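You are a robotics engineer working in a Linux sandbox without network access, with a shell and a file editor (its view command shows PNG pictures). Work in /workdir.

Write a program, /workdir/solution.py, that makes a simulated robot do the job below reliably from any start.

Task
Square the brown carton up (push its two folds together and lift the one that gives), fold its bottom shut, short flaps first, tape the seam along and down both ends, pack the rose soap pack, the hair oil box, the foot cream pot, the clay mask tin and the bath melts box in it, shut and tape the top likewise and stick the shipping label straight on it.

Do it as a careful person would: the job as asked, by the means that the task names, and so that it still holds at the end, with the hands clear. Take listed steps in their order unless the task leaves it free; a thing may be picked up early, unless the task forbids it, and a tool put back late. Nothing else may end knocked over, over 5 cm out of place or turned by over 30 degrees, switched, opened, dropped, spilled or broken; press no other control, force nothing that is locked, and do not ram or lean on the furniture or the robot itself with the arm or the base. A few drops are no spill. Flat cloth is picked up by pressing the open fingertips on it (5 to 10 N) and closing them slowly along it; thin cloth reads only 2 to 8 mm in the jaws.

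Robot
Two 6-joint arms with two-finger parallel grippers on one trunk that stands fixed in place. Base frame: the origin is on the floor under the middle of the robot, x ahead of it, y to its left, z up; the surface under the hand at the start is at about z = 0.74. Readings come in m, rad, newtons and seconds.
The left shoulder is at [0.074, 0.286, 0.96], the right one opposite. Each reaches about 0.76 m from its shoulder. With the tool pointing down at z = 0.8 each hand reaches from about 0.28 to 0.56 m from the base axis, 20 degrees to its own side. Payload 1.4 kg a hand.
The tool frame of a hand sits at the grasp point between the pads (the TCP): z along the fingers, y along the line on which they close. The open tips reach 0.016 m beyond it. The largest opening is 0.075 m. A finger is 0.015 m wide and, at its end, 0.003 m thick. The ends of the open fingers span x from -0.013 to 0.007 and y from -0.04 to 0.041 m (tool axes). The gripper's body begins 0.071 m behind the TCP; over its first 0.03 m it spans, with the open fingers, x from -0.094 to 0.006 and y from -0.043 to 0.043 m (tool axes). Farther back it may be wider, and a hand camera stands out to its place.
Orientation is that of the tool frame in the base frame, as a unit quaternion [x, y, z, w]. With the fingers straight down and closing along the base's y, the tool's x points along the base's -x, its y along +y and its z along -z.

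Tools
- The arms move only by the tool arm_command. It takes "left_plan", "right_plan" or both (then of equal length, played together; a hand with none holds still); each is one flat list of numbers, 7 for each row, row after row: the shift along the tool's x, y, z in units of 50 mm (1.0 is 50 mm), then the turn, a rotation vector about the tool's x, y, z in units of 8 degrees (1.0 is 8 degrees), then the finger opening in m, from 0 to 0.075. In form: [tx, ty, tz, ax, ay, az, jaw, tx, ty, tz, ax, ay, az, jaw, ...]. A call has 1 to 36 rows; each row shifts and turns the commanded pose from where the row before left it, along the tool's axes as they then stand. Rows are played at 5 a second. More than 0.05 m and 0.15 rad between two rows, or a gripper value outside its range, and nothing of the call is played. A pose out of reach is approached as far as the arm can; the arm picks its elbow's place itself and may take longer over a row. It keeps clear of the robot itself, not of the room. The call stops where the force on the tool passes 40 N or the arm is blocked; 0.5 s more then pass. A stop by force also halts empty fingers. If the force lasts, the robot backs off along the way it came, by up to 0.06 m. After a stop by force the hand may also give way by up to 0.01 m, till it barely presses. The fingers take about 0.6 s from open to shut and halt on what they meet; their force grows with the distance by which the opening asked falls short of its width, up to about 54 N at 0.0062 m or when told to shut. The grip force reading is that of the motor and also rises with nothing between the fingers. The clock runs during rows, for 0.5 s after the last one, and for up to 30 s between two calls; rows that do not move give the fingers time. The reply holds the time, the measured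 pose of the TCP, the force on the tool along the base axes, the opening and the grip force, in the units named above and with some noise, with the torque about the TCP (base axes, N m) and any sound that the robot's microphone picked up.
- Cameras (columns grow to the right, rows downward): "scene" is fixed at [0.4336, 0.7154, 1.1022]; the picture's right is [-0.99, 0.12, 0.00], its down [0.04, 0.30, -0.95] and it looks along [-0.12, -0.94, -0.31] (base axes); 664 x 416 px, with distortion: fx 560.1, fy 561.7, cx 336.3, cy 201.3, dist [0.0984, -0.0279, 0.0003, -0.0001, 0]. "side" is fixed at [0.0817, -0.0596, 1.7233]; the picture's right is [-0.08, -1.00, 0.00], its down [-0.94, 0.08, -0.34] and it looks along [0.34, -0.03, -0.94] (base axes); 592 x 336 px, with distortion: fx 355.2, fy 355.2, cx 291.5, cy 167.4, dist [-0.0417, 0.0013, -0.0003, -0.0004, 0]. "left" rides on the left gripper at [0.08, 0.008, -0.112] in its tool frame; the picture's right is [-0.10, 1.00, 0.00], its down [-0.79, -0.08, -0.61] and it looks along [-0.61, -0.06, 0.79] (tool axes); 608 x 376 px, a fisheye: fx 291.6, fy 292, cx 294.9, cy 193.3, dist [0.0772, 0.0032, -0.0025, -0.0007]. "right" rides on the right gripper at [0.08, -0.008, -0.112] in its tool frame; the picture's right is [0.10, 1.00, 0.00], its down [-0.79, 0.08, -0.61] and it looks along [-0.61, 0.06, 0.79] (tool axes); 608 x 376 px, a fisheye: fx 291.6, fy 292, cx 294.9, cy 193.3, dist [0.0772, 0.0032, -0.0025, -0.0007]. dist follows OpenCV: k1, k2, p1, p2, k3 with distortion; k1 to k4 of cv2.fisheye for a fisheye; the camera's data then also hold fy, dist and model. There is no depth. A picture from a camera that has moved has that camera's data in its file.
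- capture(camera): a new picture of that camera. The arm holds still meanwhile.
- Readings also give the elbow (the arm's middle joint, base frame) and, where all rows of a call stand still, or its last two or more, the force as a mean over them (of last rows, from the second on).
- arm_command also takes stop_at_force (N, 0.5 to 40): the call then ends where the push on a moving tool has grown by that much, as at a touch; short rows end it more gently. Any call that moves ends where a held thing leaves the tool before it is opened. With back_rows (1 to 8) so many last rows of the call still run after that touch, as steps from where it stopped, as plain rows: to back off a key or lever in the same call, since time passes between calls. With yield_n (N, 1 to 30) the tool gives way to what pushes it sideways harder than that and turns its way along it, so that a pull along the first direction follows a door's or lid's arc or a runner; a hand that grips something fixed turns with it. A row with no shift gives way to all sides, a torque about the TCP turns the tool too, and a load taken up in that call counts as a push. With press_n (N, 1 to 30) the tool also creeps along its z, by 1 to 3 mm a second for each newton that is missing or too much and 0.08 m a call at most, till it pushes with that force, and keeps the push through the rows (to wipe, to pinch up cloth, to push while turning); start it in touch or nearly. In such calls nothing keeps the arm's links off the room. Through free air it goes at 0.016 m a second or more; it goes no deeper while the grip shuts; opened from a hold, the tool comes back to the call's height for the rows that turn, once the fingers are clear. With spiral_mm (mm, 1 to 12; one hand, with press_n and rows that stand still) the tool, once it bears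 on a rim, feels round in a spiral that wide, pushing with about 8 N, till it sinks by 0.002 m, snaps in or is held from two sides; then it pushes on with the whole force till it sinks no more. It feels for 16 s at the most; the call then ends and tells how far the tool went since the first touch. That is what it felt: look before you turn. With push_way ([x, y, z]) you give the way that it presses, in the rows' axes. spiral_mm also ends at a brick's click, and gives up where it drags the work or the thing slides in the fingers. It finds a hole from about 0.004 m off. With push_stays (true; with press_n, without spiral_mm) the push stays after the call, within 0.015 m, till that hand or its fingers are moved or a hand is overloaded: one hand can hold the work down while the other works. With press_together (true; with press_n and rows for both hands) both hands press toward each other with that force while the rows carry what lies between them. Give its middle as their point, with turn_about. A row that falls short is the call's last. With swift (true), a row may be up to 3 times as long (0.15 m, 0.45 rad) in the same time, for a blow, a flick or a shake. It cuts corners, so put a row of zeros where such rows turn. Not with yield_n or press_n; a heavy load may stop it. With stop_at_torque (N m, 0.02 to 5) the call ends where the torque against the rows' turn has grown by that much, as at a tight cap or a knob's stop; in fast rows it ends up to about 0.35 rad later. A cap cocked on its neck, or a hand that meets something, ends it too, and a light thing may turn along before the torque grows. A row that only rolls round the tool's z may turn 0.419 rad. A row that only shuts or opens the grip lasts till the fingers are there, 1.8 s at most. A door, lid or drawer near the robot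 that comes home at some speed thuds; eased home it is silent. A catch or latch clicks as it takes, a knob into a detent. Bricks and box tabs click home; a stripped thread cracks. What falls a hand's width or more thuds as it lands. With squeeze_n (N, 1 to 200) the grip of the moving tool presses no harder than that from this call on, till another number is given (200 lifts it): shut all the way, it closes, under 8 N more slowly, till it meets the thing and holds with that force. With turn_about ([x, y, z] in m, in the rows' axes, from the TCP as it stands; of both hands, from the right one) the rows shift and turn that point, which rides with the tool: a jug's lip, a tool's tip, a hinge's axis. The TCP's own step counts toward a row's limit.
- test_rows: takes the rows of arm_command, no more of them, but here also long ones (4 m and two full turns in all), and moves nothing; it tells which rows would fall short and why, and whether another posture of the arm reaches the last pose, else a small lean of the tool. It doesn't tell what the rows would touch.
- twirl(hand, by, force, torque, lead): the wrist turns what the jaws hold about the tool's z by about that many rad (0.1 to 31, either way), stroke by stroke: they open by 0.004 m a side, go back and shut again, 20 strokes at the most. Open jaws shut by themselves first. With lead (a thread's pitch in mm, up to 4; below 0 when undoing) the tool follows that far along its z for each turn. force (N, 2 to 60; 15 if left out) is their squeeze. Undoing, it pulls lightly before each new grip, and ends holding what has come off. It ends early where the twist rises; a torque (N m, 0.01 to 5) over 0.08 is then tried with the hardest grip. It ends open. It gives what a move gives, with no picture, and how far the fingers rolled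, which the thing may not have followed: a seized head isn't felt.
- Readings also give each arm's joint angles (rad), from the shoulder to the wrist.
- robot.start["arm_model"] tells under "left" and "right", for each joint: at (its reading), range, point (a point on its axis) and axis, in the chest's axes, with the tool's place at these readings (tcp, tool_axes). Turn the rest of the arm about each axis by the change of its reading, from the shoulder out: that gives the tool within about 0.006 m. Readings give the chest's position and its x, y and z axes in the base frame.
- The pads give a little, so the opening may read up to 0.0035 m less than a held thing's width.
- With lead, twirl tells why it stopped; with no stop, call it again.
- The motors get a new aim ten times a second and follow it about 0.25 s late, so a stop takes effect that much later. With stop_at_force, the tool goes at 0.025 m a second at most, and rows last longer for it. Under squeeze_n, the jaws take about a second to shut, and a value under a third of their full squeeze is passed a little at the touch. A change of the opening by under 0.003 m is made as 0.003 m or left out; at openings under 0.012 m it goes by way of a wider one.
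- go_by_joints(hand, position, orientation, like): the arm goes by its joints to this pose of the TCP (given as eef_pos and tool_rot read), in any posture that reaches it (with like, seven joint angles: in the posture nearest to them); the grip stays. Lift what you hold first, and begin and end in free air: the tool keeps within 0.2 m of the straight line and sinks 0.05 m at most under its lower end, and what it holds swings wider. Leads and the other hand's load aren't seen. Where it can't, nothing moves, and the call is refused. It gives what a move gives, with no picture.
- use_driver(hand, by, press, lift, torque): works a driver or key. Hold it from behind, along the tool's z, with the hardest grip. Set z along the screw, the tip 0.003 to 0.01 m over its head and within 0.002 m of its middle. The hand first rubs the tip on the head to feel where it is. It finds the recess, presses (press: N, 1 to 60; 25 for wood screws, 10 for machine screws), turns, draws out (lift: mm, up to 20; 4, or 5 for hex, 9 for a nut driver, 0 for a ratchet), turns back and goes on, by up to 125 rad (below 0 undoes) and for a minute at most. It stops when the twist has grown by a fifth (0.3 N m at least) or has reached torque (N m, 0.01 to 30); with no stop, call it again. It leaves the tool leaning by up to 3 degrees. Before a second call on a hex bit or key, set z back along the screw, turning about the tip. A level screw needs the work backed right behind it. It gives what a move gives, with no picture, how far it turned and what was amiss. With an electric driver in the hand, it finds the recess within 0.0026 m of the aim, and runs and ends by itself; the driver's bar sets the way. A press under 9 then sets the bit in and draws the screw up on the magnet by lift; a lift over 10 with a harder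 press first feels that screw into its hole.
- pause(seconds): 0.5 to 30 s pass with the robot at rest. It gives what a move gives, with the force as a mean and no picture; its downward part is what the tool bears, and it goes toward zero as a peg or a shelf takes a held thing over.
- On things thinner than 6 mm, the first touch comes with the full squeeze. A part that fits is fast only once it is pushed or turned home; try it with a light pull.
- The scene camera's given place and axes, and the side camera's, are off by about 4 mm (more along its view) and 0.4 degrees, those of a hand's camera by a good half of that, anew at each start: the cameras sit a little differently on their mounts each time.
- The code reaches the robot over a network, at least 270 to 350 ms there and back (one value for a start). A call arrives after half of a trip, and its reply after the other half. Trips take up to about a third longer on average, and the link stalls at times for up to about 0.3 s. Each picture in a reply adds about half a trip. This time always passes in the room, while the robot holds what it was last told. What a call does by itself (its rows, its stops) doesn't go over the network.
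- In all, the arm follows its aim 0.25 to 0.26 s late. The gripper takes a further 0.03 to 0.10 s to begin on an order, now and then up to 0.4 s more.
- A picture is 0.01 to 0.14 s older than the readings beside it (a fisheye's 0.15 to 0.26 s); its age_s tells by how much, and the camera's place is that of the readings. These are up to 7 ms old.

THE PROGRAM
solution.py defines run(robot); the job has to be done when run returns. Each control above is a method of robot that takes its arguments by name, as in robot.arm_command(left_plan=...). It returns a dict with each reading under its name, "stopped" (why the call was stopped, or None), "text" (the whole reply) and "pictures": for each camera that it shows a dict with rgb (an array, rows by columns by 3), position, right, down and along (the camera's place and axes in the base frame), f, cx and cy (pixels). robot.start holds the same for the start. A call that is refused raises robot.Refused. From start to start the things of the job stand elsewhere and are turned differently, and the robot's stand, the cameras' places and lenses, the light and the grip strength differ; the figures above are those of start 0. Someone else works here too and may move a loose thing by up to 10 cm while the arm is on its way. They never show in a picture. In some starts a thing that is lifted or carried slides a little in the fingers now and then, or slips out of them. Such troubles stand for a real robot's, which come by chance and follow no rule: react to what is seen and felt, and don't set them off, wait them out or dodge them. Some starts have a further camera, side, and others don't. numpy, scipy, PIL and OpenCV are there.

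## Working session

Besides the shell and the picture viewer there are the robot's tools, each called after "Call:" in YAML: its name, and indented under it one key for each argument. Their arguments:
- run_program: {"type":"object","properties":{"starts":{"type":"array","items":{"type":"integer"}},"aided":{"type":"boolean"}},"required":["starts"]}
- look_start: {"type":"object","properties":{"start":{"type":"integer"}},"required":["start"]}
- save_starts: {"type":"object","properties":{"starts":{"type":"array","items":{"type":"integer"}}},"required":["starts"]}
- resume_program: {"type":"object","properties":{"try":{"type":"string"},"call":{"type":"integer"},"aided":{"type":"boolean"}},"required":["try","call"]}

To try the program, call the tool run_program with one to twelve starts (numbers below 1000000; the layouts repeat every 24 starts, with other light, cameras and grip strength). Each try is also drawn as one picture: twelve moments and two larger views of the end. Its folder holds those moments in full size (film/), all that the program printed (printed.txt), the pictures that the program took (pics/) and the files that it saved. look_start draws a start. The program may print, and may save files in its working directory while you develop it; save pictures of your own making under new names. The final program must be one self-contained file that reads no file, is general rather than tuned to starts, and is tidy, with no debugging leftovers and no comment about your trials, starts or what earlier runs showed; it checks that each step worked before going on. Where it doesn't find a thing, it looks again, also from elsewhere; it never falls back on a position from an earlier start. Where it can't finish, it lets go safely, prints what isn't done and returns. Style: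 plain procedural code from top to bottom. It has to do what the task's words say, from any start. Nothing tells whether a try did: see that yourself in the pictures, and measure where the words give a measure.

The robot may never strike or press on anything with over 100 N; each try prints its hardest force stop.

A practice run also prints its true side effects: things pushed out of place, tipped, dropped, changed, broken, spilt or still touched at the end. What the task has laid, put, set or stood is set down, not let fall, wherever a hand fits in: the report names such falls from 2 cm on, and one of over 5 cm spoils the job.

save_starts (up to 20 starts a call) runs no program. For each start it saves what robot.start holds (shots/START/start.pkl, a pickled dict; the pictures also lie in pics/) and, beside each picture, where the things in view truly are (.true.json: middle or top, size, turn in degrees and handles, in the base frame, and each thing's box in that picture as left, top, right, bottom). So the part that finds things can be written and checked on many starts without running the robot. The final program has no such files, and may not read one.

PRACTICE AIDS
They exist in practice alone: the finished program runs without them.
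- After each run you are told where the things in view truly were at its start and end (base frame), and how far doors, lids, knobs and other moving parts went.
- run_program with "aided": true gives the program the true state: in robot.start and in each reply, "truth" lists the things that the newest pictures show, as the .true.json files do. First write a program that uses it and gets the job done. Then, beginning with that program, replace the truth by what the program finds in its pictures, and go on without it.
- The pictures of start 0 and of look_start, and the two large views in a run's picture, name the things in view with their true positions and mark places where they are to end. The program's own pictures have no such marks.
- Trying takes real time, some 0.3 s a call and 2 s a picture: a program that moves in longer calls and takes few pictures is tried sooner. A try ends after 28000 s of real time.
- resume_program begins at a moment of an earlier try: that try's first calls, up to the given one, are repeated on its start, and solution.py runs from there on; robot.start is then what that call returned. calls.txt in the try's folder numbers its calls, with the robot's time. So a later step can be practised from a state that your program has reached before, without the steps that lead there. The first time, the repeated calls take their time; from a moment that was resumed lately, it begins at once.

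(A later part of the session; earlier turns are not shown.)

```bash
cd /workdir; cat src/p9c_shut.py; cat src/dev.py; cat src/p9b_stand.py
```

```text
# ------------------------------------------------------------ shutting the flaps

NEAR, RIGHT, FAR, LEFT = range(4)


def hinge(k):
    """The middle of an upper flap's hinge, and the way in which it shuts."""
    u, v = axes()
    inward = (v, -u, -v, u)[k]
    out = (HALF_WIDTH, HALF_LENGTH)[k % 2] + BOARD / 2
    return at(0, 0, hinge_height() - 0.004 * (k % 2)) - out * inward, inward


def on_flap(hand, k, angle, reach, R, spot=(0, 0), push=0, aside=0 * X):
    """The fingers' end on the outer face of an upper flap that is folded by an angle."""
    middle, inward = hinge(k)
    normal = cos(angle) * inward - sin(angle) * Z
    point = middle + aside + reach * (sin(angle) * inward + cos(angle) * Z) - 0.003 * normal
    return reaching(hand, point, R, spot, push * normal)


def from_left(lean):
    u = axes()[0]
    return pointing(sin(lean) * u - cos(lean) * Z, -u)


def from_near(lean):
    v = axes()[1]
    return pointing(sin(lean) * v - cos(lean) * Z, -v)


def short_flap_grip(k, angle, rise=0.0, shift=0.0):
    """The right fingers on the top of a short flap that is folded by an angle."""
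    middle = hinge(k)[0] + shift * axes()[0]
    T = reaching("right", middle + (0.042 + rise) * Z, from_near(26))
    return turned(T, middle, axes()[1], angle if k == LEFT else -angle)


def left_folder(angle, reach, push=0):
    lean, x = np.interp(angle, [30, 90], [45, 31]), np.interp(angle, [22, 67], [-0.008, 0.007])
    return on_flap("left", LEFT, angle, reach, from_left(lean), (x, 0), push)


def right_folder(angle, reach, push=0):
    return on_flap("right", RIGHT, angle, reach, from_near(10), (0, 0), push, 0.005 * axes()[1])


def long_flap_grip(k, angle, back=0.0):
    rise = 90 + (angle if k == NEAR else -angle)
    slant = 30 if S["lower"][0] else 15
    return flap_grip(hinge(k)[0], S["places"]["carton"][2], rise, slant, -0.095, 0.047, back)


def across_short_flaps(rise=0.0, t=-0.008, s=-0.055, out=20):
    """The right fingers lying over both short flaps."""
    u = axes()[0]
    R = turn(u, out) @ pointing(-sin(35) * u - cos(35) * Z, -u)
    t -= 0.5 * rise * np.tan(np.radians(out))
    return reaching("right", at(s, t, hinge_height() - 0.002 + rise), R, (-0.008, 0))


def presser(k, rise, push=0):
    """The shut right fingers over a long flap."""
    point = at(0.02, 0.032 if k == FAR else -0.032, hinge_height() + 0.003 + rise)
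    return reaching("right", point, from_near(12), push=-push * Z)


def astride_seam(rise, down=0, along=0, s=-0.08):
    """The open left fingertips on both long flaps."""
    point = at(s, 0, hinge_height() + 0.002 + rise)
    return reaching("left", point, from_left(55), (0.007, 0), along * axes()[0] - down * Z)


def flap_angles():
    return S["places"]["carton"][4:]


def see_flaps(hands, **ranges):
    """Look at the carton after some flaps were folded to within ranges of angles."""
    values = S["places"]["carton"].copy()
    scan = [(4 + WALLS.index(name), range(low, high + 1, 8)) for name, (low, high) in ranges.items()]
    for k, choices in scan:
        values[k] = np.median(choices)
    expect(standing, *values)
    see_carton(*hands, scan=scan)


def fold_short_flaps():
    """Both hands fold the short flaps in, each pushing against the other."""
    def hovers():
        return {"left": left_folder(flap_angles()[LEFT] - 12, 0.125),
                "right": right_folder(flap_angles()[RIGHT] - 12, 0.125)}

    approach(hovers, 0.0)
    arcs = [np.linspace(flap_angles()[k] - 22, 75, 9) for k in (LEFT, RIGHT)]
    move(left_folder(arcs[0][0], 0.085), right_folder(arcs[1][0], 0.085))
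    move([left_folder(angle, 0.06, 3) for angle in arcs[0][1:]],
         [right_folder(angle, 0.06, 3) for angle in arcs[1][1:]], step=0.015)
    crease_short_flaps()


def crease_short_flaps():
    """Bend both short flaps well past level, so that they stay low."""
    move([left_folder(angle, 0.05, 4) for angle in (90, 105, 122)],
         [right_folder(angle, 0.05, 4) for angle in (90, 105, 125)], step=0.015)
    #D show("deep"); tru()
    wait(10)
    move([left_folder(90, 0.05), left_folder(45, 0.07), left_folder(5, 0.12)],
         [right_folder(90, 0.05), right_folder(45, 0.08), right_folder(25, 0.13)])
    see_flaps(HANDS, left=(-3, 85), right=(-3, 85))
    if min(flap_angles()[[LEFT, RIGHT]]) < 40:
        raise Failed("the short flaps are not folded")


def press_down(k):
    """The right hand takes a half shut long flap over from the left one and shuts it."""
    go("right", presser(k, 0.045))
    move(right=presser(k, 0.024, 4), step=0.01)
    grip("left", 0.01)
    move(left=long_flap_grip(k, 62, 0.06))
    move(right=presser(k, 0, 10), step=0.01)


def grip_long_flap(k):
    for _ in range(3):
        approach(lambda: {"left": long_flap_grip(k, flap_angles()[k], 0.07)}, 0.04)
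        go("left", long_flap_grip(k, flap_angles()[k]))
        grip("left", 0.0)
        if width("left") > 0.0012:
            return
        let_flap_go()
    raise Failed("a long flap cannot be gripped")


def bring_back():
    """Draw the standing carton back to its work place, if it has got away from there."""
    if S["shape"] is standing and flap_angles()[FAR] < 65 and astray():
        park("right")
        grip_long_flap(FAR)
        values = S["places"]["carton"]
        go("left", flat(*S["work place"]) @ inverse(flat(*values[:3])) @ S["aim"]["left"], step=0.012)
        expect(standing, *S["work place"], *values[3:])
        let_flap_go()
        see_carton("left")


def fold_far_flap():
    """The left hand folds the far flap, while the right one keeps the short flaps down."""
    grip_long_flap(FAR)
    move(left=long_flap_grip(FAR, -8))
    travel("right", across_short_flaps(0.09, s=-0.025), 0.0, exact=False)
    go("right", across_short_flaps(0.05))
    move(right=across_short_flaps(), step=0.015)
    settle("right")
    #D show("chord"); tru()
    move(left=long_flap_grip(FAR, 45))
    move(right=[across_short_flaps(0.03, -0.012), across_short_flaps(0.095, -0.012, -0.035, 35)])
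    move(left=long_flap_grip(FAR, 62))
    move(right=presser(FAR, 0.08))
    press_down(FAR)


def fold_long_flaps():
    if flap_angles()[FAR] < 30:
        fold_far_flap()
    else:
        travel("right", presser(FAR, 0.08), 0.0)
        move(right=presser(FAR, 0, 10), step=0.01)
    see_flaps(("left",), far=(90, 90), left=(90, 90), right=(90, 90))
    grip_long_flap(NEAR)
    move(left=[long_flap_grip(NEAR, angle) for angle in np.linspace(flap_angles()[NEAR], 62, 5)])
    move(right=[presser(FAR, 0.075), presser(NEAR, 0.075)])
    press_down(NEAR)
    wait(5)
    move(right=presser(NEAR, 0.1))
    see_flaps(HANDS, near=(3, 67), far=(3, 67))
    if min(flap_angles()[[NEAR, FAR]]) < 30:
        raise Failed("the long flaps are not folded")


def hold_seam():
    travel("left", astride_seam(0.065, s=-0.1), 0.05, exact=False)
    go("left", astride_seam(0.055))
    move(left=astride_seam(0, 18), step=0.012)
    #D show("astride"); tru()
    see_flaps(HANDS, near=(90, 90), far=(90, 90))


def grip_short_flap(k):
    approach(lambda: {"right": short_flap_grip(k, flap_angles()[k], 0.07)}, 0.05)
    go("right", short_flap_grip(k, flap_angles()[k]))
    grip("right", 0.0)


def bend_short_flap(k, first):
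    """Bend the gripped flap in. A push on an unbent flap would fold the carton flat again."""
    move(right=[short_flap_grip(k, angle) for angle in np.linspace(first, 56, 5)[1:]], step=0.012)
    #D show("bent"); tru()
    wait(3)
    move(right=[short_flap_grip(k, angle) for angle in (44, 32)], step=0.012)
    grip("right", 0.03)
    move(right=short_flap_grip(k, 28, 0.07))
    see_flaps(("right",), **{WALLS[k]: (3, 43)})


def square_by_flaps():
    """With the far flap in the left hand, bring the right wall to a right angle."""
    x, y, yaw, shear, *upper = S["places"]["carton"]
    skew = HALF_WIDTH * cos(shear)
    expect(standing, *at(skew, 0, 0)[:2], yaw, 90, *upper)
    move(right=short_flap_grip(RIGHT, 0, 0, 0.7 * skew), step=0.008)
    go("right", short_flap_grip(RIGHT, 0))
    move(right=[short_flap_grip(RIGHT, angle) for angle in (11, 22)], step=0.008)
    #D show("begun"); tru()
    let_flap_go()
    park("left")


def fold_first_short_flaps():
    if S["shape"] is lying:
        stand_up(*work_place(0.37))
        grip_short_flap(RIGHT)
        square_by_flaps()
        bend_short_flap(RIGHT, 22)
    for k in (RIGHT, LEFT):
        if flap_angles()[k] < 15:
            grip_short_flap(k)
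            bend_short_flap(k, flap_angles()[k])
    fold_short_flaps()


# ---- development aids
import builtins, pickle, os, time, json
np.set_printoptions(precision=3, suppress=True, linewidth=200)
D = dict(n=0, pics=[], truth={}, quiet=False)
def log(*a):
    if D.get('stdout'): builtins.print(*a)
    elif not D['quiet']:
        with open('log.txt', 'a') as f: builtins.print(*a, file=f)
def show(tag=''):
    log('[%d] %s t=%.0f' % (D['n'], tag, S['reading']['t']), *['| %s %d %d %d F %d %d %d w%.1f' % (h[0], *np.round(pose(h)[:3, 3] * 1000), *np.round(force(h)), width(h) * 1000) for h in HANDS])
def keep_pic(pic):
    pic['n'] = D['n']; pic['truth'] = dict(D['truth']); pic['tag'] = '%d %s' % (D['n'], pic['name'])
    D['pics'].append({k: v for k, v in pic.items() if k not in ('tone', 'free')})
def check_path(hand, q, room):
    if room.min() < 0: log('   UNREACHABLE', hand, np.round(np.degrees(q[room.argmin()])), '%.2f' % room.min())
    g = ball_gap(arm_balls(hand, q[-1:]), arm_balls(OTHER[hand], joints_for(OTHER[hand], S['aim'][OTHER[hand]])[0])).min()
    if g < 0.005: log('   CLOSE arms %.3f' % g)
class Proxy:
    def __init__(s, r): s.r = r; s.start = r.start; s.Refused = r.Refused; s.take(r.start)
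    def take(s, r):
        if 'truth' in r:
            if D.get('tn') != D['n'] - 1: D['truth'] = {}
            D['truth'] = {**D['truth'], **{t['name']: t for t in r['truth']}}; D['tn'] = D['n']; D.setdefault('seen', {}).update(D['truth'])
    def __getattr__(s, name):
        def f(**kw):
            r = getattr(s.r, name)(**kw); D['n'] += 1
            if name == 'capture': s.take(r)
            if r.get('stopped'): log('   [%d] STOPPED' % D['n'], 'touch' if 'as was asked' in r['stopped'] else r['stopped'][:100])
            h = [l[:260] for l in r.get('text', '').splitlines() if name != 'capture' and not l.startswith(('t:', 'left_', 'right_', 'chest', 'stops so', 'stopped')) and 'joints allow' not in l and not l.startswith('hardest press') and not l.startswith('heard: rip')]
            if h: log('   [%d]' % D['n'], *h)
            return r
        return f
def save_pics():
    pickle.dump((D['pics'], plain()), open('pics.pkl', 'wb'))
def mark(name, words=''):
    if words: D['k'] = int(name) + 1
    elif 'k' in D: name += str(D['k'])
    log('== %s at call %d t=%.0f %s' % (name, D['n'], S['reading']['t'], words))
    pickle.dump((plain(), {k: v for k, v in D.items() if k != 'pics'}), open('mark_%s.pkl' % name, 'wb'))
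def restore(robot, folder, name):
    s, d = pickle.load(open('%s/mark_%s.pkl' % (folder, name), 'rb')); S.clear(); S.update(s); D.update(d); S['robot'] = Proxy(robot); S.setdefault('load', None); S.setdefault('room', []); S.setdefault('weight', dict.fromkeys(HANDS, (0 * Z, Z))); S['shape'] = globals().get(S.get('shape'))
def start_no():
    return int(os.getcwd().split('start')[-1].split('_')[0])
def shear_now(T):
    for k in('right','left','back'):
        if 'brown carton %s wall'%k in T: a=T['brown carton %s wall'%k]['now']; return 180-a if k=='back' else a
    return 0
def compare(v):
    T=D['truth']; c=T.get('brown carton'); out=''
    if c:
        p=np.array(c['centre'])
        if S['shape'] is standing: p=p+(0.07675*turn(Z,c['yaw']+shear_now(T))[:,0] if not S['lower'][0] else -0.07675*turn(Z,v[2]+180-shear_now(T))[:,0])
        out='err %d %d yaw %.1f' % (*np.round((v[:2]-p[:2])*1000), wrap(v[2]-c['yaw'],180))
    return out+' sh %d'%shear_now(T)+angles(T)
def angles(T):
    return ''.join(' %s%s=%d'%(k[13],k[13:].split()[1][0].upper(),t['now']) for k,t in sorted(T.items()) if 'flap' in k and abs(t['now'])>2 and abs(t['now']-90)>1.5)
def tru(cam='scene'):
    S['robot'].capture(camera=cam); T=D['truth']; c=T.get('brown carton',{})
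    log('     true',c.get('centre'),c.get('yaw'),'tilt',c.get('tilt'),'sh %d'%shear_now(T)+angles(T))
    return T
def plain(): return {k: getattr(v, '__name__', v) for k, v in S.items() if k != 'robot'}
def compare_thing(name,v):
    t=D['truth'].get({'gun':'teal tape gun','label':'shipping label'}.get(name,name))
    return 'err %d %d yaw %.1f'%(*np.round((v[:2]-t['centre'][:2])*1000),wrap(v[2]-t['yaw'],90)) if t else ''
def gun_truth():
    T=tru(); g=T.get('teal tape gun'); G=pose('right')@inverse(S['gun grip'])
    log('     true stz',*np.round(1000*roller_place()).astype(int))
def inspect_ends():
    with contextlib.suppress(Failed): inspect_ends2()
def inspect_ends2():
    u,v=axes(); z=hinge_height()-0.02
    travel('left',frame(at(-0.15,0,z+0.07),pointing(0.8*u-0.6*Z,-u)),0.075,exact=False); snap('left'); park('left')
    def view(a,b,c): return [frame(at(0.11+a,-b,z+0.06),pointing(-c*u+0.5*v-0.75*Z,u-v))]
    travel('right',view(*choose('right',view,grid([0.06,0.03,0],[0.03,0.08],[0.4,0.2,0]))[0])[0],0.075,exact=False); snap('right'); park('right')
def good_truth(name):
    t=D['truth'].get(name)
    return t and (np.round(1000*apply(inverse(flat(*S['places']['carton'][:3],TABLE)),t['centre'])),round(wrap(t['yaw']-S['places']['carton'][2],180)),t.get('tilt'))

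def label_truth():
    t=D['truth'].get('shipping label'); log('     label',t and {k:v for k,v in t.items() if k not in('name','box')})
# ------------------------------------------------------- standing the carton up

def flap_grip(hinge, yaw, rise, slant=35, s=-0.04, reach=0.053, back=0.0):
    """The left hand, from the left, on a long flap that rises by some degrees from pointing at the robot."""
    u, v, _ = turn(Z, yaw).T
    along = sin(rise) * Z - cos(rise) * v
    z = cos(slant) * u - sin(slant) * along
    return frame(hinge + s * u + reach * along - back * z, pointing(z, -along))


def work_place(best_x, elbow_room=0.0):
    """A free place for the standing carton, near to where both hands reach it best."""
    places = grid(np.arange(0.33, 0.5, 0.01), np.arange(-0.24 if elbow_room else -0.22, -0.08, 0.01), [-66, -62, -58, -54, -50])
    floor = grid(np.linspace(-0.11, 0.11, 9), np.linspace(-0.08, 0.08, 7), [TABLE + 0.02], [0])
    balls = put(flat(*places.T), floor)
    crowding = np.maximum(0.025 - block_gap(balls, all_but("carton")), 0)
    overhang = np.maximum(S["edge"] - balls[..., 0].min(1) - 0.02, 0)
    cramped = np.maximum(-0.04 - apply(inverse(flat(*places.T)), arm_base("left"))[:, 1], 0)
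    cost = (((places - [best_x, -0.17, -58]) / [0.04, 0.08, 8]) ** 2).sum(1)
    cost += (crowding / 0.008) ** 2 + (overhang / 0.008) ** 2 + (cramped / 0.02) ** 2
    goods = [b for name in GOODS for b in S["things"].get(name, [])]
    cost += (np.maximum(elbow_room - block_gap(balls, goods), 0) / 0.025) ** 2
    return places[np.argmin(cost)]


def astray():
    return np.linalg.norm((S["places"]["carton"][:3] - S["work place"]) * [1, 1, 0.004]) > 0.04


def stand_up(x, y, yaw):
    """Take the lying carton by its upper flap, let it hang from that and set it down."""
    S["work place"], how = np.array([x, y, yaw]), []

    def grip_at(rise, slant, drop=0.0, back=0.0):
        shear = S["places"]["carton"][3]
        height = 0.005 + 0.15 * sin(shear) - drop * 0.053 * sin(rise)
        return flap_grip(at(0.15 * cos(shear), -HALF_HEIGHT, height), S["places"]["carton"][2],
                         rise, slant, back=back)

    def gripping(*way):
        return [grip_at(*way, 1, 0.09), grip_at(*way, 1), grip_at(*way)]

    def hovers():
        how[:] = choose("left", gripping, grid([25, 32, 40], [35, 28, 42]), 0.07, ("carton",), 0.012)[0]
        return {"left": grip_at(*how, 1, 0.09)}

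    park("right")
    approach(hovers, 0.07)
    rise, slant = how
    go("left", grip_at(*how, 1))
    for opening, drop in ((0.04, 0.5), (0.012, 0)):
        S["jaw"]["left"] = opening
        move(left=grip_at(*how, drop), step=0.006)
    grip("left", 0.0)
    #D show("pinch"); tru()
    first, shear = S["places"]["carton"][2:]
    start = at(0.15 * cos(shear), -HALF_HEIGHT, 0.005 + 0.15 * sin(shear))
    end = apply(flat(x, y, yaw, TABLE), [0.075 * cos(shear), HALF_WIDTH + BOARD / 2, hinge_height()])

    def lift(part):
        high = (1 - part) * at(0.15 * cos(shear), 0, hinge_height() + 0.074) + part * (end + 0.074 * Z)
        return [flap_grip(start + (high - start) * k + 0.02 * sin(180 * k) * Z,
                          first + (yaw - first) * part * k, rise + (110 - rise) * k, slant)
                for k in np.linspace(0.125, 1, 8)]

    part = next((part for part in (0, 0.35, 0.7)
                 if joints_for("left", np.array(lift(part)))[1].min() > 0.08), 1)
    move(left=lift(part), step=0.02)
    #D log("part", part); show("hanging"); tru()
    move(left=flap_grip(end + 0.06 * Z, yaw, 110, slant), step=0.02)
    move(left=[flap_grip(end + 0.03 * Z, yaw, 103, slant), flap_grip(end + 0.01 * Z, yaw, 95, slant),
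               flap_grip(end, yaw, 90, slant)], step=0.012)
    #D show("down"); tru()
    expect(standing, x, y, yaw, shear, 0, 0, 0, 0)
    see_carton("left")


def let_flap_go():
    grip("left", 0.03)
    slide("left", -0.08 * S["aim"]["left"][:3, 2])
```

```bash
cd /workdir; cat src/p8_track.py; cat lg.sh r.sh on.sh exp/r.py; grep -n "^def loaded" -A22 src/p1_base.py; grep -n "^def giving" -A16 src/p1_base.py
```

```text
# ---------------------------------------------------------- keeping track of things
# The carton's frame lies on the table under it: s (axis u) runs along it to the
# right, and t (axis v) across it, away from the robot.

def axes():
    R = turn(Z, S["places"]["carton"][2])
    return R[:, 0], R[:, 1]


def at(s, t, z):
    return apply(flat(*S["places"]["carton"][:3], TABLE), [s, t, z])


def lying(x, y, yaw, shear):
    return moved(lying_frame(x, y, yaw, shear), carton_blocks(shear, lower=S["lower"]))


def hinge_height():
    """How high the upper rim of the standing carton is over the table."""
    return 2 * HALF_HEIGHT + (BOARD / 2 if S["lower"][0] else FLAP)


def standing(x, y, yaw, shear, *upper):
    T = flat(x, y, yaw, TABLE + hinge_height() - HALF_HEIGHT)
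    return moved(T, carton_blocks(shear, upper, S["lower"]))


def expect(shape, *values):
    """Note the form that the carton has, or should have by now."""
    S["shape"], S["places"]["carton"] = shape, np.array(values, float)
    S["things"]["carton"] = shape(*values)


def all_but(*names):
    return [b for name, some in S["things"].items() if name not in names for b in some]


def look_at(hand, target, away=0.2):
    """Bring a hand's camera to where it has a good view of a point."""
    out = unit((target - arm_base(hand)) * [1, 1, 0])

    def viewing(more, swing, lean):
        way = turn(Z, swing * SIDE[hand]) @ out
        z = sin(lean) * way - cos(lean) * Z
        return [frame(target - (away + more) * z, pointing(z, -way))]

    how, room = choose(hand, viewing, grid([0, 0.06, 0.12], [0, -25, 25, 50], [35, 20, 50, 5]), enough=0.02)
    if room > 0.006:
        travel(hand, viewing(*how)[0], exact=False)


def free_hands():
    """The hands that hold nothing and are clear of the carton."""
    return [hand for hand in HANDS if S["held"][hand] is None
            and block_gap(arm_balls(hand, joints(hand)), S["things"].get("carton", [])) > 0.012]


def other_views(target, away, hands=HANDS):
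    """Pictures of a place from elsewhere, by hands that are free. They go back afterwards."""
    pics = []
    for hand in hands:
        before = S["aim"][hand]
        if hand in free_hands():
            with contextlib.suppress(Failed):
                look_at(hand, target, away)
                pics.append(snap(hand))
            travel(hand, before, exact=False)
    return pics


def snaps(*hands):
    return [snap(name) for name in (*fixed_cameras(), *hands)]


def support(pics, blocks, cover):
    """The share of a shape's edges that the pictures show."""
    weights = [each[-1] for each in sightings(pics, blocks, cover, 2)]
    return sum(w.sum() for w in weights) / (sum(len(w) for w in weights) + 10)


def fit_carton(pics, values, scan):
    spread, cover = [0.015, 0.015, 5, 6, 8, 8, 8, 8][:len(values)], all_but("carton")
    for _ in range(2 if scan else 1):
        for k, choices in scan:
            tries = [np.where(np.arange(len(values)) == k, choice, values) for choice in choices]
            values = max(tries, key=lambda v: support(pics, S["shape"](*v), cover))
        values, share, _ = fit(pics, S["shape"], values, spread, cover, (18, 12, 8, 5, 3, 2.5))
    return values, share


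def search_carton(pics, values, span, swing):
    """Guesses at where the carton has got to, by its colour."""
    x, y, yaw, *form = values
    inside = filling(S["shape"](0, 0, 0, *form), 3)
    low, high = inside.min(0), inside.max(0)
    around = ring(*(low + high)[:2] / 2, TABLE, *(high - low)[:2] * 0.65 + 0.02, 16)
    near = np.arange(-span, span + 0.01, 0.03)
    found = search(pics, [(inside, CARD, 0.85), (around, WOOD, 0.15)],
                   grid(x + near, y + near, yaw + np.arange(-swing, swing + 1, 10)), (0.03, 0.03, 10), 2)
    return [np.r_[place + [0, 0, more], form] for place, _ in found for more in (0, -12, 12)]


def see_carton(*hands, scan=()):
    """Find the carton anew, scanning some values (index, choices). Tells whether it has moved."""
    before = S["places"]["carton"]
    pics = snaps(*hands)
    for attempt, needed in enumerate((0.47, 0.44, 0.4)):
        if attempt:
            pics += other_views(at(0, 0, 0.08), 0.18 + 0.07 * attempt)
        values, share = fit_carton(pics, before, scan)
        #D log("   seen", values, "%.2f" % share, compare(values))
        if share < 0.5:
            guesses = search_carton(pics, before, 0.12 + 0.03 * attempt, 30 + 30 * attempt)
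            fits = sorted((fit_carton(pics, guess, ()) for guess in guesses), key=lambda each: -each[1])
            values, share = max([(values, share)] + [fit_carton(pics, v, scan) for v, _ in fits[:2]],
                                key=lambda each: each[1])
            #D log("   searched", values, "%.2f" % share, compare(values))
        if share > needed:
            expect(S["shape"], *values)
            return np.linalg.norm((values - before)[:3] * [1, 1, 0.003]) > 0.015
    raise Failed("the carton is not seen")


def see_thing(name, *hands):
    """Find a thing on the table anew. Tells whether it has moved."""
    x, y, yaw = before = S["places"][name]
    pics = snaps(*hands)
    for attempt in range(4):
        if attempt:
            aside = 0.06 * (attempt - 1) * turn(Z, 150 * attempt)[0]
            pics += other_views(np.array([x, y, TABLE]) + aside, 0.24)
        for span, count, needed in ((0.021, 1, 0.5), (0.14 + 0.07 * attempt, 3 + attempt, 0.36)):
            place, quality = locate(name, pics, (x - span, x + span), (y - span, y + span), count)
            #D log("   seen", name, place, "%.2f" % quality, compare_thing(name, place))
            if quality > needed:
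                if name in GOODS:
                    place[2] = yaw + wrap(place[2] - yaw, 180) * (not GOODS[name][1])
                remember(name, place)
                distance = np.linalg.norm((place - before)[:2])
                if name == "gun" and distance > 0.025 and "gun's own place" in S:
                    S["gun's own place"] = S["gun's own place"] + place - before
                return distance > 0.015
    raise Failed("the %s is not seen" % name)


def approach(hovers, opening, name="carton"):
    """Bring hands to the poses that hovers() gives, anew if the thing turns out to have moved."""
    for _ in range(4):
        poses = hovers()
        for hand in sorted(poses, key=lambda hand: -ease(hand, poses[hand], opening, [name])):
            travel(hand, poses[hand], opening, exact=False)
        if not (see_carton(*poses) if name == "carton" else see_thing(name, *poses)):
            return
    raise Failed("the %s does not stay in its place" % name)


#!/bin/bash
# lg.sh NNN [grep -v pattern]
cd /workdir; for d in $(ls -d runs/$1*); do echo "## $d"; grep -v "] hardest press\|calibrate\|^found\|^travel\|STOPPED touch${2:+\|$2}" $d/log.txt | awk '/^     true/{sub(/^ +true/," T"); printf "%s",$0;next}{printf "\n%s",$0}' | tr -s ' ' | cut -c1-${W:-190} | tail -${N:-200}; echo; grep -A22 Traceback $d/printed.txt | tail -6; done
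#!/bin/bash
# r.sh FROM MARK "name=step,..."
cd /workdir; python3 build.py exp/r.py "FROM='$1';MARK='$2';STEPS=dict($3)"
#!/bin/bash
# on.sh FROM MARK UPTO [rest of the current step as a list of functions]
cd /workdir; python3 build.py exp/on.py "FROM='$1';MARK='$2';UPTO=$3;FIRST=[$4]"
import glob
def run(robot):
    restore(robot, glob.glob('/workdir/runs/%s_start%d' % (FROM, start_no()))[0], MARK)
    try:
        for name, step in STEPS.items(): step(); mark(name)
    except Failed as e: log('FAILED', e)
    finally: save_pics()
225:def loaded(hand, T, force, point):
226-    """The pose to ask of the soft joints so that at T a point pushes with a force."""
227-    q = joints_for(hand, T)[0]
228-    bent = q + giving(hand, q, force, apply(inverse(T), point))
229-    return T @ inverse(chain(hand, q)[0]) @ chain(hand, bent)[0]
230-
231-
219:def giving(hand, q, force, point):
220-    """How far the soft joints give to a force on a point of the tool frame."""
221-    T, places, axes = chain(hand, q)
222-    return np.cross(axes, apply(T, point)[..., None, :] - places) @ force / STIFFNESS
223-
224-
225-def loaded(hand, T, force, point):
226-    """The pose to ask of the soft joints so that at T a point pushes with a force."""
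227-    q = joints_for(hand, T)[0]
228-    bent = q + giving(hand, q, force, apply(inverse(T), point))
229-    return T @ inverse(chain(hand, q)[0]) @ chain(hand, bent)[0]
230-
231-
```

```bash
cd /workdir; for s in 16 7 13; do echo "### $s"; awk '/== ready5/,/== 5 at/' runs/095_start$s/log.txt | grep -v "hardest press\|^travel\|calibrate" | awk '/^     true/{sub(/^ +true/," T"); printf "%s",$0;next}{printf "\n%s",$0}' | tr -s ' ' | cut -c1-210; done
```

```text
### 16

== ready5 at call 267 t=539 
 seen gun [ 0.643 -0.373 42.428] 0.69 err 136 56 yaw 0.4
 in hand [ 0.005 -0. -0.004 0.324 -0.023 0.438] 0.59
[304] half t=597 | l 323 -86 921 F 0 0 16 w49.8 | r 369 -168 1124 F 2 0 4 w21.8 T [0.299, -0.202, 0.864] -57.0 tilt 90 sh 89 T stz 19 2 12
holder [(0.024, 33), (0.024, 24), (0.022, 15)]
 [308] roll 5 12 at -5 2 12 drift 6 -11 -4 F 0 1 4 rips 8
 [313] roll -62 12 at -52 -9 13 drift -1 -5 -4 F 3 1 6 rips 10
 [314] roll -76 12 at -64 -11 13 drift -7 1 -4 F 4 -1 5 rips 10
 seen [ 0.365 -0.163 -57.457 89.52 97.825 83.6 96.949 87.286] 0.85 err 1 -2 yaw -0.5 sh 89
[321] held t=631 | l 374 -48 919 F 0 6 25 w0.0 | r 235 39 1056 F -1 -3 5 w21.8
 [322] roll -102 12 at -116 7 8 drift -5 0 -4 F 4 -2 -4 rips 12
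 [323] roll -125 14 at -148 7 -3 drift 1 -4 2 F 4 -1 -5 rips 12
 [324] roll -125 14 at -141 3 4 drift 7 -6 8 F -3 3 -3 rips 12
 [325] roll -125 14 at -135 0 9 drift 13 -7 11 F -4 2 -4 rips 12
[336] down t=650 | l 372 -50 917 F 1 0 22 w0.0 | r 229 56 999 F -6 6 -1 w21.8 T [0.294, -0.21, 0.864] -56.0 tilt 90 sh 89 bT=-3 T stz -110 0 -48
[344] steep 45 t=664 | l 236 411 1034 F 1 0 2 w0.0 | r 237 47 1020 F 0 -2 -5 w21.8 T stz -129 0 -56 rips 15
[347] steep 55 t=668 | l 236 411 1033 F 2 0 1 w0.0 | r 252 22 1030 F 0 3 -4 w21.8 T stz -130 0 -63 rips 15
[351] steep 65 t=673 | l 236 412 1033 F 0 0 0 w0.0 | r 269 -5 1038 F 0 -1 -3 w21.8 T stz -132 -1 -68 rips 15
[354] steep 75 t=677 | l 236 411 1033 F 1 -1 0 w0.0 | r 288 -34 1045 F 0 0 -4 w21.8 T stz -130 0 -67 rips 15
[358] steep 85 t=682 | l 236 411 1033 F 1 0 0 w0.0 | r 307 -63 1047 F 0 0 -2 w21.8 T stz -133 0 -65 rips 15
 [360] heard: snap
 seen [ 0.363 -0.163 -56.291 95.061 97.694 80.887 96.628 87.228] 0.37 err -29 42 yaw -0.3 sh 89
 searched [ 0.393 -0.208 -56.653 89.673 97.868 86.453 97.141 87.328] 0.80 err 1 -2 yaw -0.7 sh 89
[369] laid t=703 | l 236 411 1034 F 0 0 0 w0.0 | r 476 -483 761 F -2 2 1 w21.8
 rips 15
choose right view [0.06 0.03 0.4 ] ease 0.024
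choose left viewing [ 0. 0. 50.] ease 0.033
 seen [ 0.394 -0.207 -56.371 89.4 90.406 86.371 89.162 87.328] 0.76 err 1 -2 yaw -0.4 sh 89
== 5 at call 381 t=734 tape the bottom
### 7

== ready5 at call 279 t=549 
 seen gun [ 0.511 -0.542 13.97 ] 0.74 err 147 -16 yaw -1.0
 in hand [ 0.005 -0.001 -0.001 0.49 -1.386 1.083] 0.65
 [314] roll 96 12 at 109 -1 10 drift -4 -4 -4 F 4 1 -1 rips 3
 [315] roll 70 12 at 101 0 12 drift -10 -4 -4 F 5 2 4 rips 4
[316] half t=608 | l 319 -139 918 F 1 1 17 w49.9 | r 376 -208 1125 F 2 0 5 w21.8 T [0.305, -0.251, 0.864] -55.0 tilt 90 sh 89 T stz 19 4 12
holder [(0.025, 33), (0.025, 24), (0.025, 15)]
 [320] roll 5 12 at -5 4 12 drift -3 -9 -4 F 1 2 6 rips 7
 [321] roll -8 12 at -17 3 13 drift 2 -11 -4 F 1 1 4 rips 7
 [325] roll -62 12 at -55 -8 14 drift -4 -5 -4 F 2 1 7 rips 9
 [326] roll -76 12 at -67 -11 14 drift -10 1 -4 F 3 0 5 rips 10
 seen [ 0.369 -0.21 -55.442 89.829 88.107 91.109 88.168 89.318] 0.78 err 1 -3 yaw -0.4 sh 89
[332] held t=642 | l 379 -119 915 F -1 6 27 w0.0 | r 235 -9 1056 F 0 -2 6 w21.8
 [333] roll -102 12 at -112 7 11 drift -7 1 -4 F 2 -1 -3 rips 12
 [334] roll -125 14 at -142 8 4 drift -1 -4 2 F 3 -1 -6 rips 12
 [335] roll -125 14 at -135 3 12 drift 5 -6 3 F -3 2 -3 rips 12
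[347] down t=660 | l 377 -121 914 F 0 2 25 w0.0 | r 226 9 995 F -6 6 -1 w21.8 T [0.3, -0.259, 0.864] -55.0 tilt 90 sh 89 bT=-5 T stz -109 0 -49
[355] steep 45 t=676 | l 249 423 1034 F 2 1 0 w0.0 | r 235 -4 1020 F 0 3 -4 w21.8 T stz -129 0 -57 rips 15
[357] steep 55 t=678 | l 248 423 1034 F 2 1 1 w0.0 | r 252 -30 1032 F 0 4 -2 w21.8 T stz -127 -1 -61 rips 15
[359] steep 65 t=680 | l 248 423 1033 F 2 0 1 w0.0 | r 272 -55 1041 F 0 3 -2 w21.8 T stz -130 3 -66 rips 15
[361] steep 75 t=682 | l 248 423 1033 F 0 0 0 w0.0 | r 291 -84 1047 F 0 2 -4 w21.8 T stz -129 3 -65 rips 15
[365] steep 85 t=687 | l 248 423 1033 F 1 0 0 w0.0 | r 310 -111 1046 F -2 0 -5 w21.8 T stz -133 1 -67 rips 15
 [367] heard: snap
 seen [ 0.378 -0.219 -53.13 86.666 89.141 91.093 88.326 89.429] 0.31 err -25 31 yaw -0.1 sh 89
 searched [ 0.403 -0.253 -53.012 90.15 85.008 91.109 88.055 89.069] 0.76 err -1 -3 yaw -0.0 sh 89
[377] laid t=710 | l 248 423 1033 F 1 -1 0 w0.0 | r 312 -559 763 F 1 0 1 w21.8
 rips 15
choose right view [0.06 0.03 0.2 ] ease 0.020
choose left viewing [ 0. 0. 50.] ease 0.028
 seen [ 0.405 -0.251 -52.807 90.281 91.767 91.034 88.769 88.143] 0.67 err 1 -1 yaw 0.2 sh 89
== 5 at call 390 t=745 tape the bottom
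### 13

== ready5 at call 298 t=592 
 seen gun [ 0.503 -0.654 9.635] 0.70 err 144 -28 yaw -0.4
 in hand [-0.001 -0.001 0.002 0.512 0.249 0.211] 0.58
 [334] roll 96 12 at 109 -1 10 drift -7 -5 -6 F 5 1 0 rips 3
 [335] roll 70 12 at 104 -4 10 drift -13 -2 -6 F 6 3 1 rips 4
 [336] roll 20 12 at 13 9 15 drift -9 -8 -6 F 2 1 6 rips 5
[336] half t=652 | l 324 -96 919 F 0 1 17 w49.7 | r 389 -162 1122 F 2 -1 6 w21.8 T [0.318, -0.212, 0.864] -53.0 tilt 90 sh 89 T stz 13 9 15
holder [(0.025, 33), (0.025, 24), (0.025, 15)]
 [340] roll 5 12 at -7 7 15 drift -3 -12 -6 F 2 4 4 rips 6
 [341] roll -8 12 at -18 3 15 drift 3 -14 -6 F 1 2 5 rips 6
 [345] roll -62 12 at -55 -9 13 drift -3 -5 -6 F 2 0 4 rips 8
 [346] roll -76 12 at -69 -10 12 drift -7 1 -6 F 3 -2 4 rips 9
 seen [ 0.38 -0.168 -52.852 90.331 92.97 83.173 90.727 90.611] 0.79 err 1 -2 yaw 0.1 sh 89
[353] held t=686 | l 383 -76 916 F 0 4 27 w0.0 | r 248 24 1054 F 0 -3 5 w21.8
 [355] roll -125 14 at -142 10 8 drift -2 -4 -2 F 4 -1 -4 rips 11
 [356] roll -125 14 at -135 4 14 drift 3 -6 -2 F -3 3 -3 rips 11
[368] down t=704 | l 380 -77 915 F 2 2 23 w0.0 | r 232 42 998 F -6 7 -1 w21.8 T [0.311, -0.218, 0.864] -53.0 tilt 90 sh 89 bT=-5 T stz -116 0 -50
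[375] steep 45 t=718 | l 244 417 1030 F 1 2 0 w0.0 | r 242 30 1017 F 0 -3 -6 w21.8 T stz -130 0 -56 rips 14
[378] steep 55 t=722 | l 244 417 1030 F 2 0 1 w0.0 | r 259 8 1027 F 0 -1 -4 w21.8 T stz -131 1 -63 rips 14
[382] steep 65 t=727 | l 244 417 1030 F 1 1 1 w0.0 | r 277 -16 1033 F 1 1 -4 w21.8 T stz -133 -1 -68 rips 14
[385] steep 75 t=730 | l 244 417 1030 F 1 0 0 w0.0 | r 298 -45 1040 F 1 3 -1 w21.8 T stz -129 -1 -67 rips 14
[389] steep 85 t=735 | l 244 417 1030 F 1 0 0 w0.0 | r 318 -72 1039 F -2 -1 -6 w21.8 T stz -131 -3 -68 rips 14
 [391] heard: snap
 seen [ 0.375 -0.167 -51.953 83.115 97.909 86.963 96.497 92.91 ] 0.34 err -40 49 yaw -1.0 sh 89
 searched [ 0.417 -0.217 -51.74 90.169 98.721 85.948 79.585 93.041] 0.77 err 2 -2 yaw -0.7 sh 89
[402] laid t=760 | l 243 417 1030 F 0 0 1 w0.0 | r 309 -653 762 F 0 -1 6 w21.8
 rips 14
choose right view [0.06 0.03 0.2 ] ease 0.024
choose left viewing [ 0. 0. 50.] ease 0.030
 seen [ 0.416 -0.217 -51.45 89.773 90.285 85.667 90.655 93.041] 0.78 err 1 -2 yaw -0.4 sh 89
== 5 at call 415 t=794 tape the bottom
```

```bash
cd /workdir; ls runs/095_start16; sed -n 1,5p runs/095_start16/calls.txt; grep -i "snap\|heard" runs/095_start16/calls.txt | head -5; ls tmp/*.py | head -50; cat tmp/t4.py
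```

```text
calls.txt
film
film.png
log.txt
mark_0.pkl
mark_1.pkl
mark_10.pkl
mark_11.pkl
mark_12.pkl
mark_13.pkl
mark_14.pkl
mark_15.pkl
mark_16.pkl
mark_17.pkl
mark_18.pkl
mark_2.pkl
mark_3.pkl
mark_4.pkl
mark_5.pkl
mark_6.pkl
mark_7.pkl
mark_8.pkl
mark_9.pkl
mark_crack2.pkl
mark_ready15.pkl
mark_ready5.pkl
pics
pics.pkl
printed.txt
solution.py
1 1.8 s arm_command
2 4.8 s arm_command
3 5.2 s capture
4 5.8 s capture
5 10.8 s arm_command
tmp/c1.py
tmp/c2.py
tmp/c3.py
tmp/c4.py
tmp/c5.py
tmp/col.py
tmp/design.py
tmp/drags.py
tmp/e1.py
tmp/f1.py
tmp/f2.py
tmp/fake.py
tmp/fit.py
tmp/fit2.py
tmp/g.py
tmp/g2.py
tmp/kp.py
tmp/lay.py
tmp/lays.py
tmp/o.py
tmp/ov.py
tmp/p9a_old.py
tmp/p9c_old.py
tmp/prep.py
tmp/t.py
tmp/t1.py
tmp/t10.py
tmp/t11.py
tmp/t12.py
tmp/t2.py
tmp/t3.py
tmp/t4.py
tmp/t5.py
tmp/t6.py
tmp/t7.py
tmp/t8.py
tmp/t9.py
tmp/v.py
tmp/wg.py
tmp/wh.py
tmp/wh2.py
tmp/wl.py
tmp/wp.py
tmp/wq.py
tmp/x1.py
import sys; sys.path.insert(0,'/workdir')
from off import *
def zoom(k,lo,hi,c,w=70,h=55,s=3,cam='scene'):
    P,n=loadrun(k); out=[]
    for p in P:
        if lo<=p['n']<=hi and p['name']==cam:
            x,y=project(p,np.array([c]))[0].astype(int); x0=np.clip(x-w,0,p['rgb'].shape[1]-2*w); y0=np.clip(y-h,0,p['rgb'].shape[0]-2*h)
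            im=cv2.resize(p['rgb'][y0:y0+2*h,x0:x0+2*w,::-1],None,fx=s,fy=s,interpolation=cv2.INTER_CUBIC); im=np.clip(255*(im/255.)**.8,0,255).astype(np.uint8); cv2.putText(im,k[4:]+' '+p['tag'],(3,14),0,.5,(0,255,255)); out.append(im)
    return out
if __name__=='__main__':
    o=zoom('095_start21',345,366,[0.35,-0.08,0.88],w=52,h=52,s=3)[:8]
    o+=[0*o[0]]*(8-len(o))
    cv2.imwrite('tmp/a.png',np.vstack([np.hstack(o[:4]),np.hstack(o[4:])]))
```

```bash
cd /workdir; for s in 21 20 0; do echo "### $s"; awk '/== ready5/,/== 5 at|TROUBLE/' runs/095_start$s/log.txt | grep -v "hardest press\|^travel\|calibrate\|^choose" | awk '/held t/,0' | awk '/^     true/{sub(/^ +true/," T"); printf "%s",$0;next}{printf "\n%s",$0}' | tr -s ' ' | cut -c1-210 | head -24; done; grep -h "heard" runs/095*/log.txt | sed 's/.*heard/heard/' | sort | uniq -c
```

```text
### 21

[324] held t=650 | l 381 -72 916 F 1 5 26 w0.0 | r 240 28 1054 F 0 -2 3 w21.8
 [326] roll -125 14 at -144 11 4 drift -2 -3 3 F 3 -1 -5 rips 10
 [327] roll -125 14 at -137 5 11 drift 4 -6 5 F -4 2 -4 rips 10
[339] down t=669 | l 378 -73 915 F 2 1 24 w0.0 | r 229 47 996 F -5 6 -1 w21.8 T [0.307, -0.217, 0.863] -52.0 tilt 90 sh 87 T stz -112 0 -50
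[347] steep 45 t=685 | l 238 411 1031 F 0 0 -1 w0.0 | r 238 36 1017 F 0 2 -5 w21.8 T stz -130 0 -57 rips 11
[350] steep 55 t=689 | l 238 411 1031 F -1 0 0 w0.0 | r 256 13 1029 F 0 2 -4 w21.8 T stz -130 1 -62 rips 11
[354] steep 65 t=694 | l 238 411 1031 F -1 -1 -1 w0.0 | r 274 -14 1035 F -1 1 -5 w21.8 T stz -131 -2 -69 rips 11
[357] steep 75 t=698 | l 238 411 1031 F -1 0 0 w0.0 | r 295 -40 1043 F 0 1 -2 w21.8 T stz -130 -1 -66 rips 11
 [359] heard: snap
[359] steep 85 t=700 | l 238 411 1031 F 0 -1 0 w0.0 | r 317 -68 1044 F 1 2 -2 w21.8 T stz -129 0 -66 rips 11
 seen [ 0.406 -0.196 -50.895 81.837 87.211 86.687 88.388 86.535] 0.65 err -6 15 yaw 0.1 sh 87
[371] laid t=724 | l 237 411 1031 F 0 0 -1 w0.0 | r 443 -436 762 F -1 0 4 w21.8
 rips 11
 seen [ 0.41 -0.209 -51.196 88.985 89.132 83.531 89.09 79.13 ] 0.58 err -1 0 yaw -0.2 sh 87
== 5 at call 383 t=756 tape the bottom
### 20

[333] held t=656 | l 427 -80 913 F -1 5 24 w0.0 | r 263 21 1056 F 0 -1 5 w21.7
 [335] roll -125 14 at -142 11 5 drift 1 -5 -1 F 4 -2 -5 rips 10
 [336] roll -125 14 at -137 6 11 drift 7 -9 1 F -2 2 -4 rips 10
[348] down t=675 | l 425 -80 913 F 2 0 24 w0.0 | r 250 43 997 F -5 6 -2 w21.7 T [0.338, -0.216, 0.864] -53.0 tilt 90 sh 89 bT=-2 T stz -112 0 -49
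 [353] heard: snap
[355] steep 45 t=688 | l 245 420 1028 F 1 0 0 w0.0 | r 261 33 1019 F -1 -2 -6 w21.7 T stz -131 1 -57 rips 13
[359] steep 55 t=693 | l 245 420 1028 F 0 0 0 w0.0 | r 278 9 1029 F 0 1 -5 w21.7 T stz -131 -1 -64 rips 13
[361] steep 65 t=696 | l 245 420 1028 F 1 0 0 w0.0 | r 299 -18 1040 F 2 3 -3 w21.7 T stz -127 0 -65 rips 13
[365] steep 75 t=701 | l 245 420 1028 F 0 1 0 w0.0 | r 318 -43 1044 F 0 -2 -6 w21.7 T stz -132 -1 -67 rips 13
[367] steep 85 t=703 | l 245 420 1028 F 1 0 1 w0.0 | r 340 -74 1045 F 2 2 -3 w21.7 T stz -126 -2 -66 rips 13
 seen [ 0.409 -0.151 -57.013 92.602 88.692 90.956 90.381 89.649] 0.08 err -37 -221 yaw -35.0 sh 89
 searched [ 0.391 -0.03 -21.92 86.482 86.431 88.488 84.909 89.636] 0.30 err -55 -100 yaw 0.1 sh 89
 seen [ 0.398 -0.157 -52.494 89.662 88.862 90.956 91.476 89.666] 0.05 err -47 -227 yaw -30.5 sh 89
 searched [ 0.383 -0.041 -17.46 81.907 87.412 90.706 92.58 89.636] 0.20 err -63 -110 yaw 4.5 sh 89
 seen [ 0.395 -0.159 -50.607 87.965 88.463 90.956 90.604 89.679] 0.05 err -50 -229 yaw -28.6 sh 89
 searched [ 0.536 0.052 -22.225 89.695 85.784 91.27 90.244 89.636] 0.35 err 91 -18 yaw -0.2 sh 89
TROUBLE [377] the carton is not seen
### 0

[345] held t=658 | l 413 -74 915 F 3 2 25 w0.0 | r 253 41 1054 F -1 -2 5 w21.8
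 [347] roll -125 14 at -150 13 2 drift -6 -1 -1 F 3 -1 -5 rips 10
 [348] roll -125 14 at -144 9 8 drift 0 -6 2 F -2 3 -3 rips 10
 [349] roll -125 14 at -138 3 12 drift 6 -8 4 F -3 2 -4 rips 10
 [352] roll -120 -4 at -108 -7 8 drift 7 -1 -2 F -8 1 -3 rips 10
 [354] roll -120 -8 at -105 1 7 drift 7 -2 -8 F -10 -3 1 rips 10
 [356] roll -120 -22 at -103 10 3 drift 7 -8 -14 F -16 -1 9 rips 10
 [358] roll -120 -36 at -98 9 -1 drift 7 -13 -15 F -18 0 15 rips 10
 [360] roll -120 -50 at -95 7 -4 drift 7 -15 -15 F -21 -1 17 rips 10
[360] down t=676 | l 416 -80 915 F 2 -4 22 w0.0 | r 243 53 1008 F -13 17 17 w21.8 T [0.342, -0.226, 0.864] -51.0 tilt 90 sh 89 bB=87 bT=-3 fB=87 T stz -95 7 -4
 [364] heard: snap
[367] steep 45 t=691 | l 242 416 1030 F 0 0 1 w0.0 | r 260 38 1018 F 1 0 -7 w21.8 T stz -129 0 -56 rips 10
[371] steep 55 t=695 | l 242 416 1030 F 1 1 0 w0.0 | r 278 14 1028 F 0 2 -6 w21.8 T stz -129 0 -63 rips 10
[374] steep 65 t=699 | l 242 416 1030 F 1 0 1 w0.0 | r 297 -11 1038 F 0 2 -3 w21.8 T stz -131 -1 -66 rips 10
[376] steep 75 t=702 | l 242 416 1030 F 1 0 1 w0.0 | r 318 -39 1043 F 0 0 -4 w21.8 T stz -129 1 -67 rips 10
[380] steep 85 t=706 | l 242 416 1030 F 0 0 0 w0.0 | r 337 -67 1044 F 1 1 -4 w21.8 T stz -130 -2 -66 rips 10
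 seen [ 0.391 -0.168 -47.542 93.875 95.402 94.438 90.74 93.638] 0.15 err -44 -196 yaw -17.5 sh 89 bB=87 fB=87
 searched [ 0.418 -0.018 -34.383 89.829 97.298 94.599 84.308 93.638] 0.35 err -17 -46 yaw -4.4 sh 89 bB=87 fB=87
 seen [ 0.396 -0.148 -46.183 93.221 95.262 94.438 94.101 93.638] 0.19 err -39 -175 yaw -16.2 sh 89 bB=87 fB=87
 searched [ 0.407 -0.024 -1.686 86.021 97.942 94.429 74.383 93.563] 0.28 err -28 -51 yaw 28.3 sh 89 bB=87 fB=87
 seen [ 0.403 -0.151 -53.189 90.977 94.463 94.438 91.451 93.638] 0.10 err -32 -178 yaw -23.2 sh 89 bB=87 fB=87
 searched [ 0.434 0.033 -29.808 91.212 85.634 94.473 84.867 90.506] 0.31 err -1 6 yaw 0.2 sh 89 bB=87 fB=87
TROUBLE [390] the carton is not seen
      9 heard: snap
      4 heard: snap, rip
      1 heard: snap, thud
```

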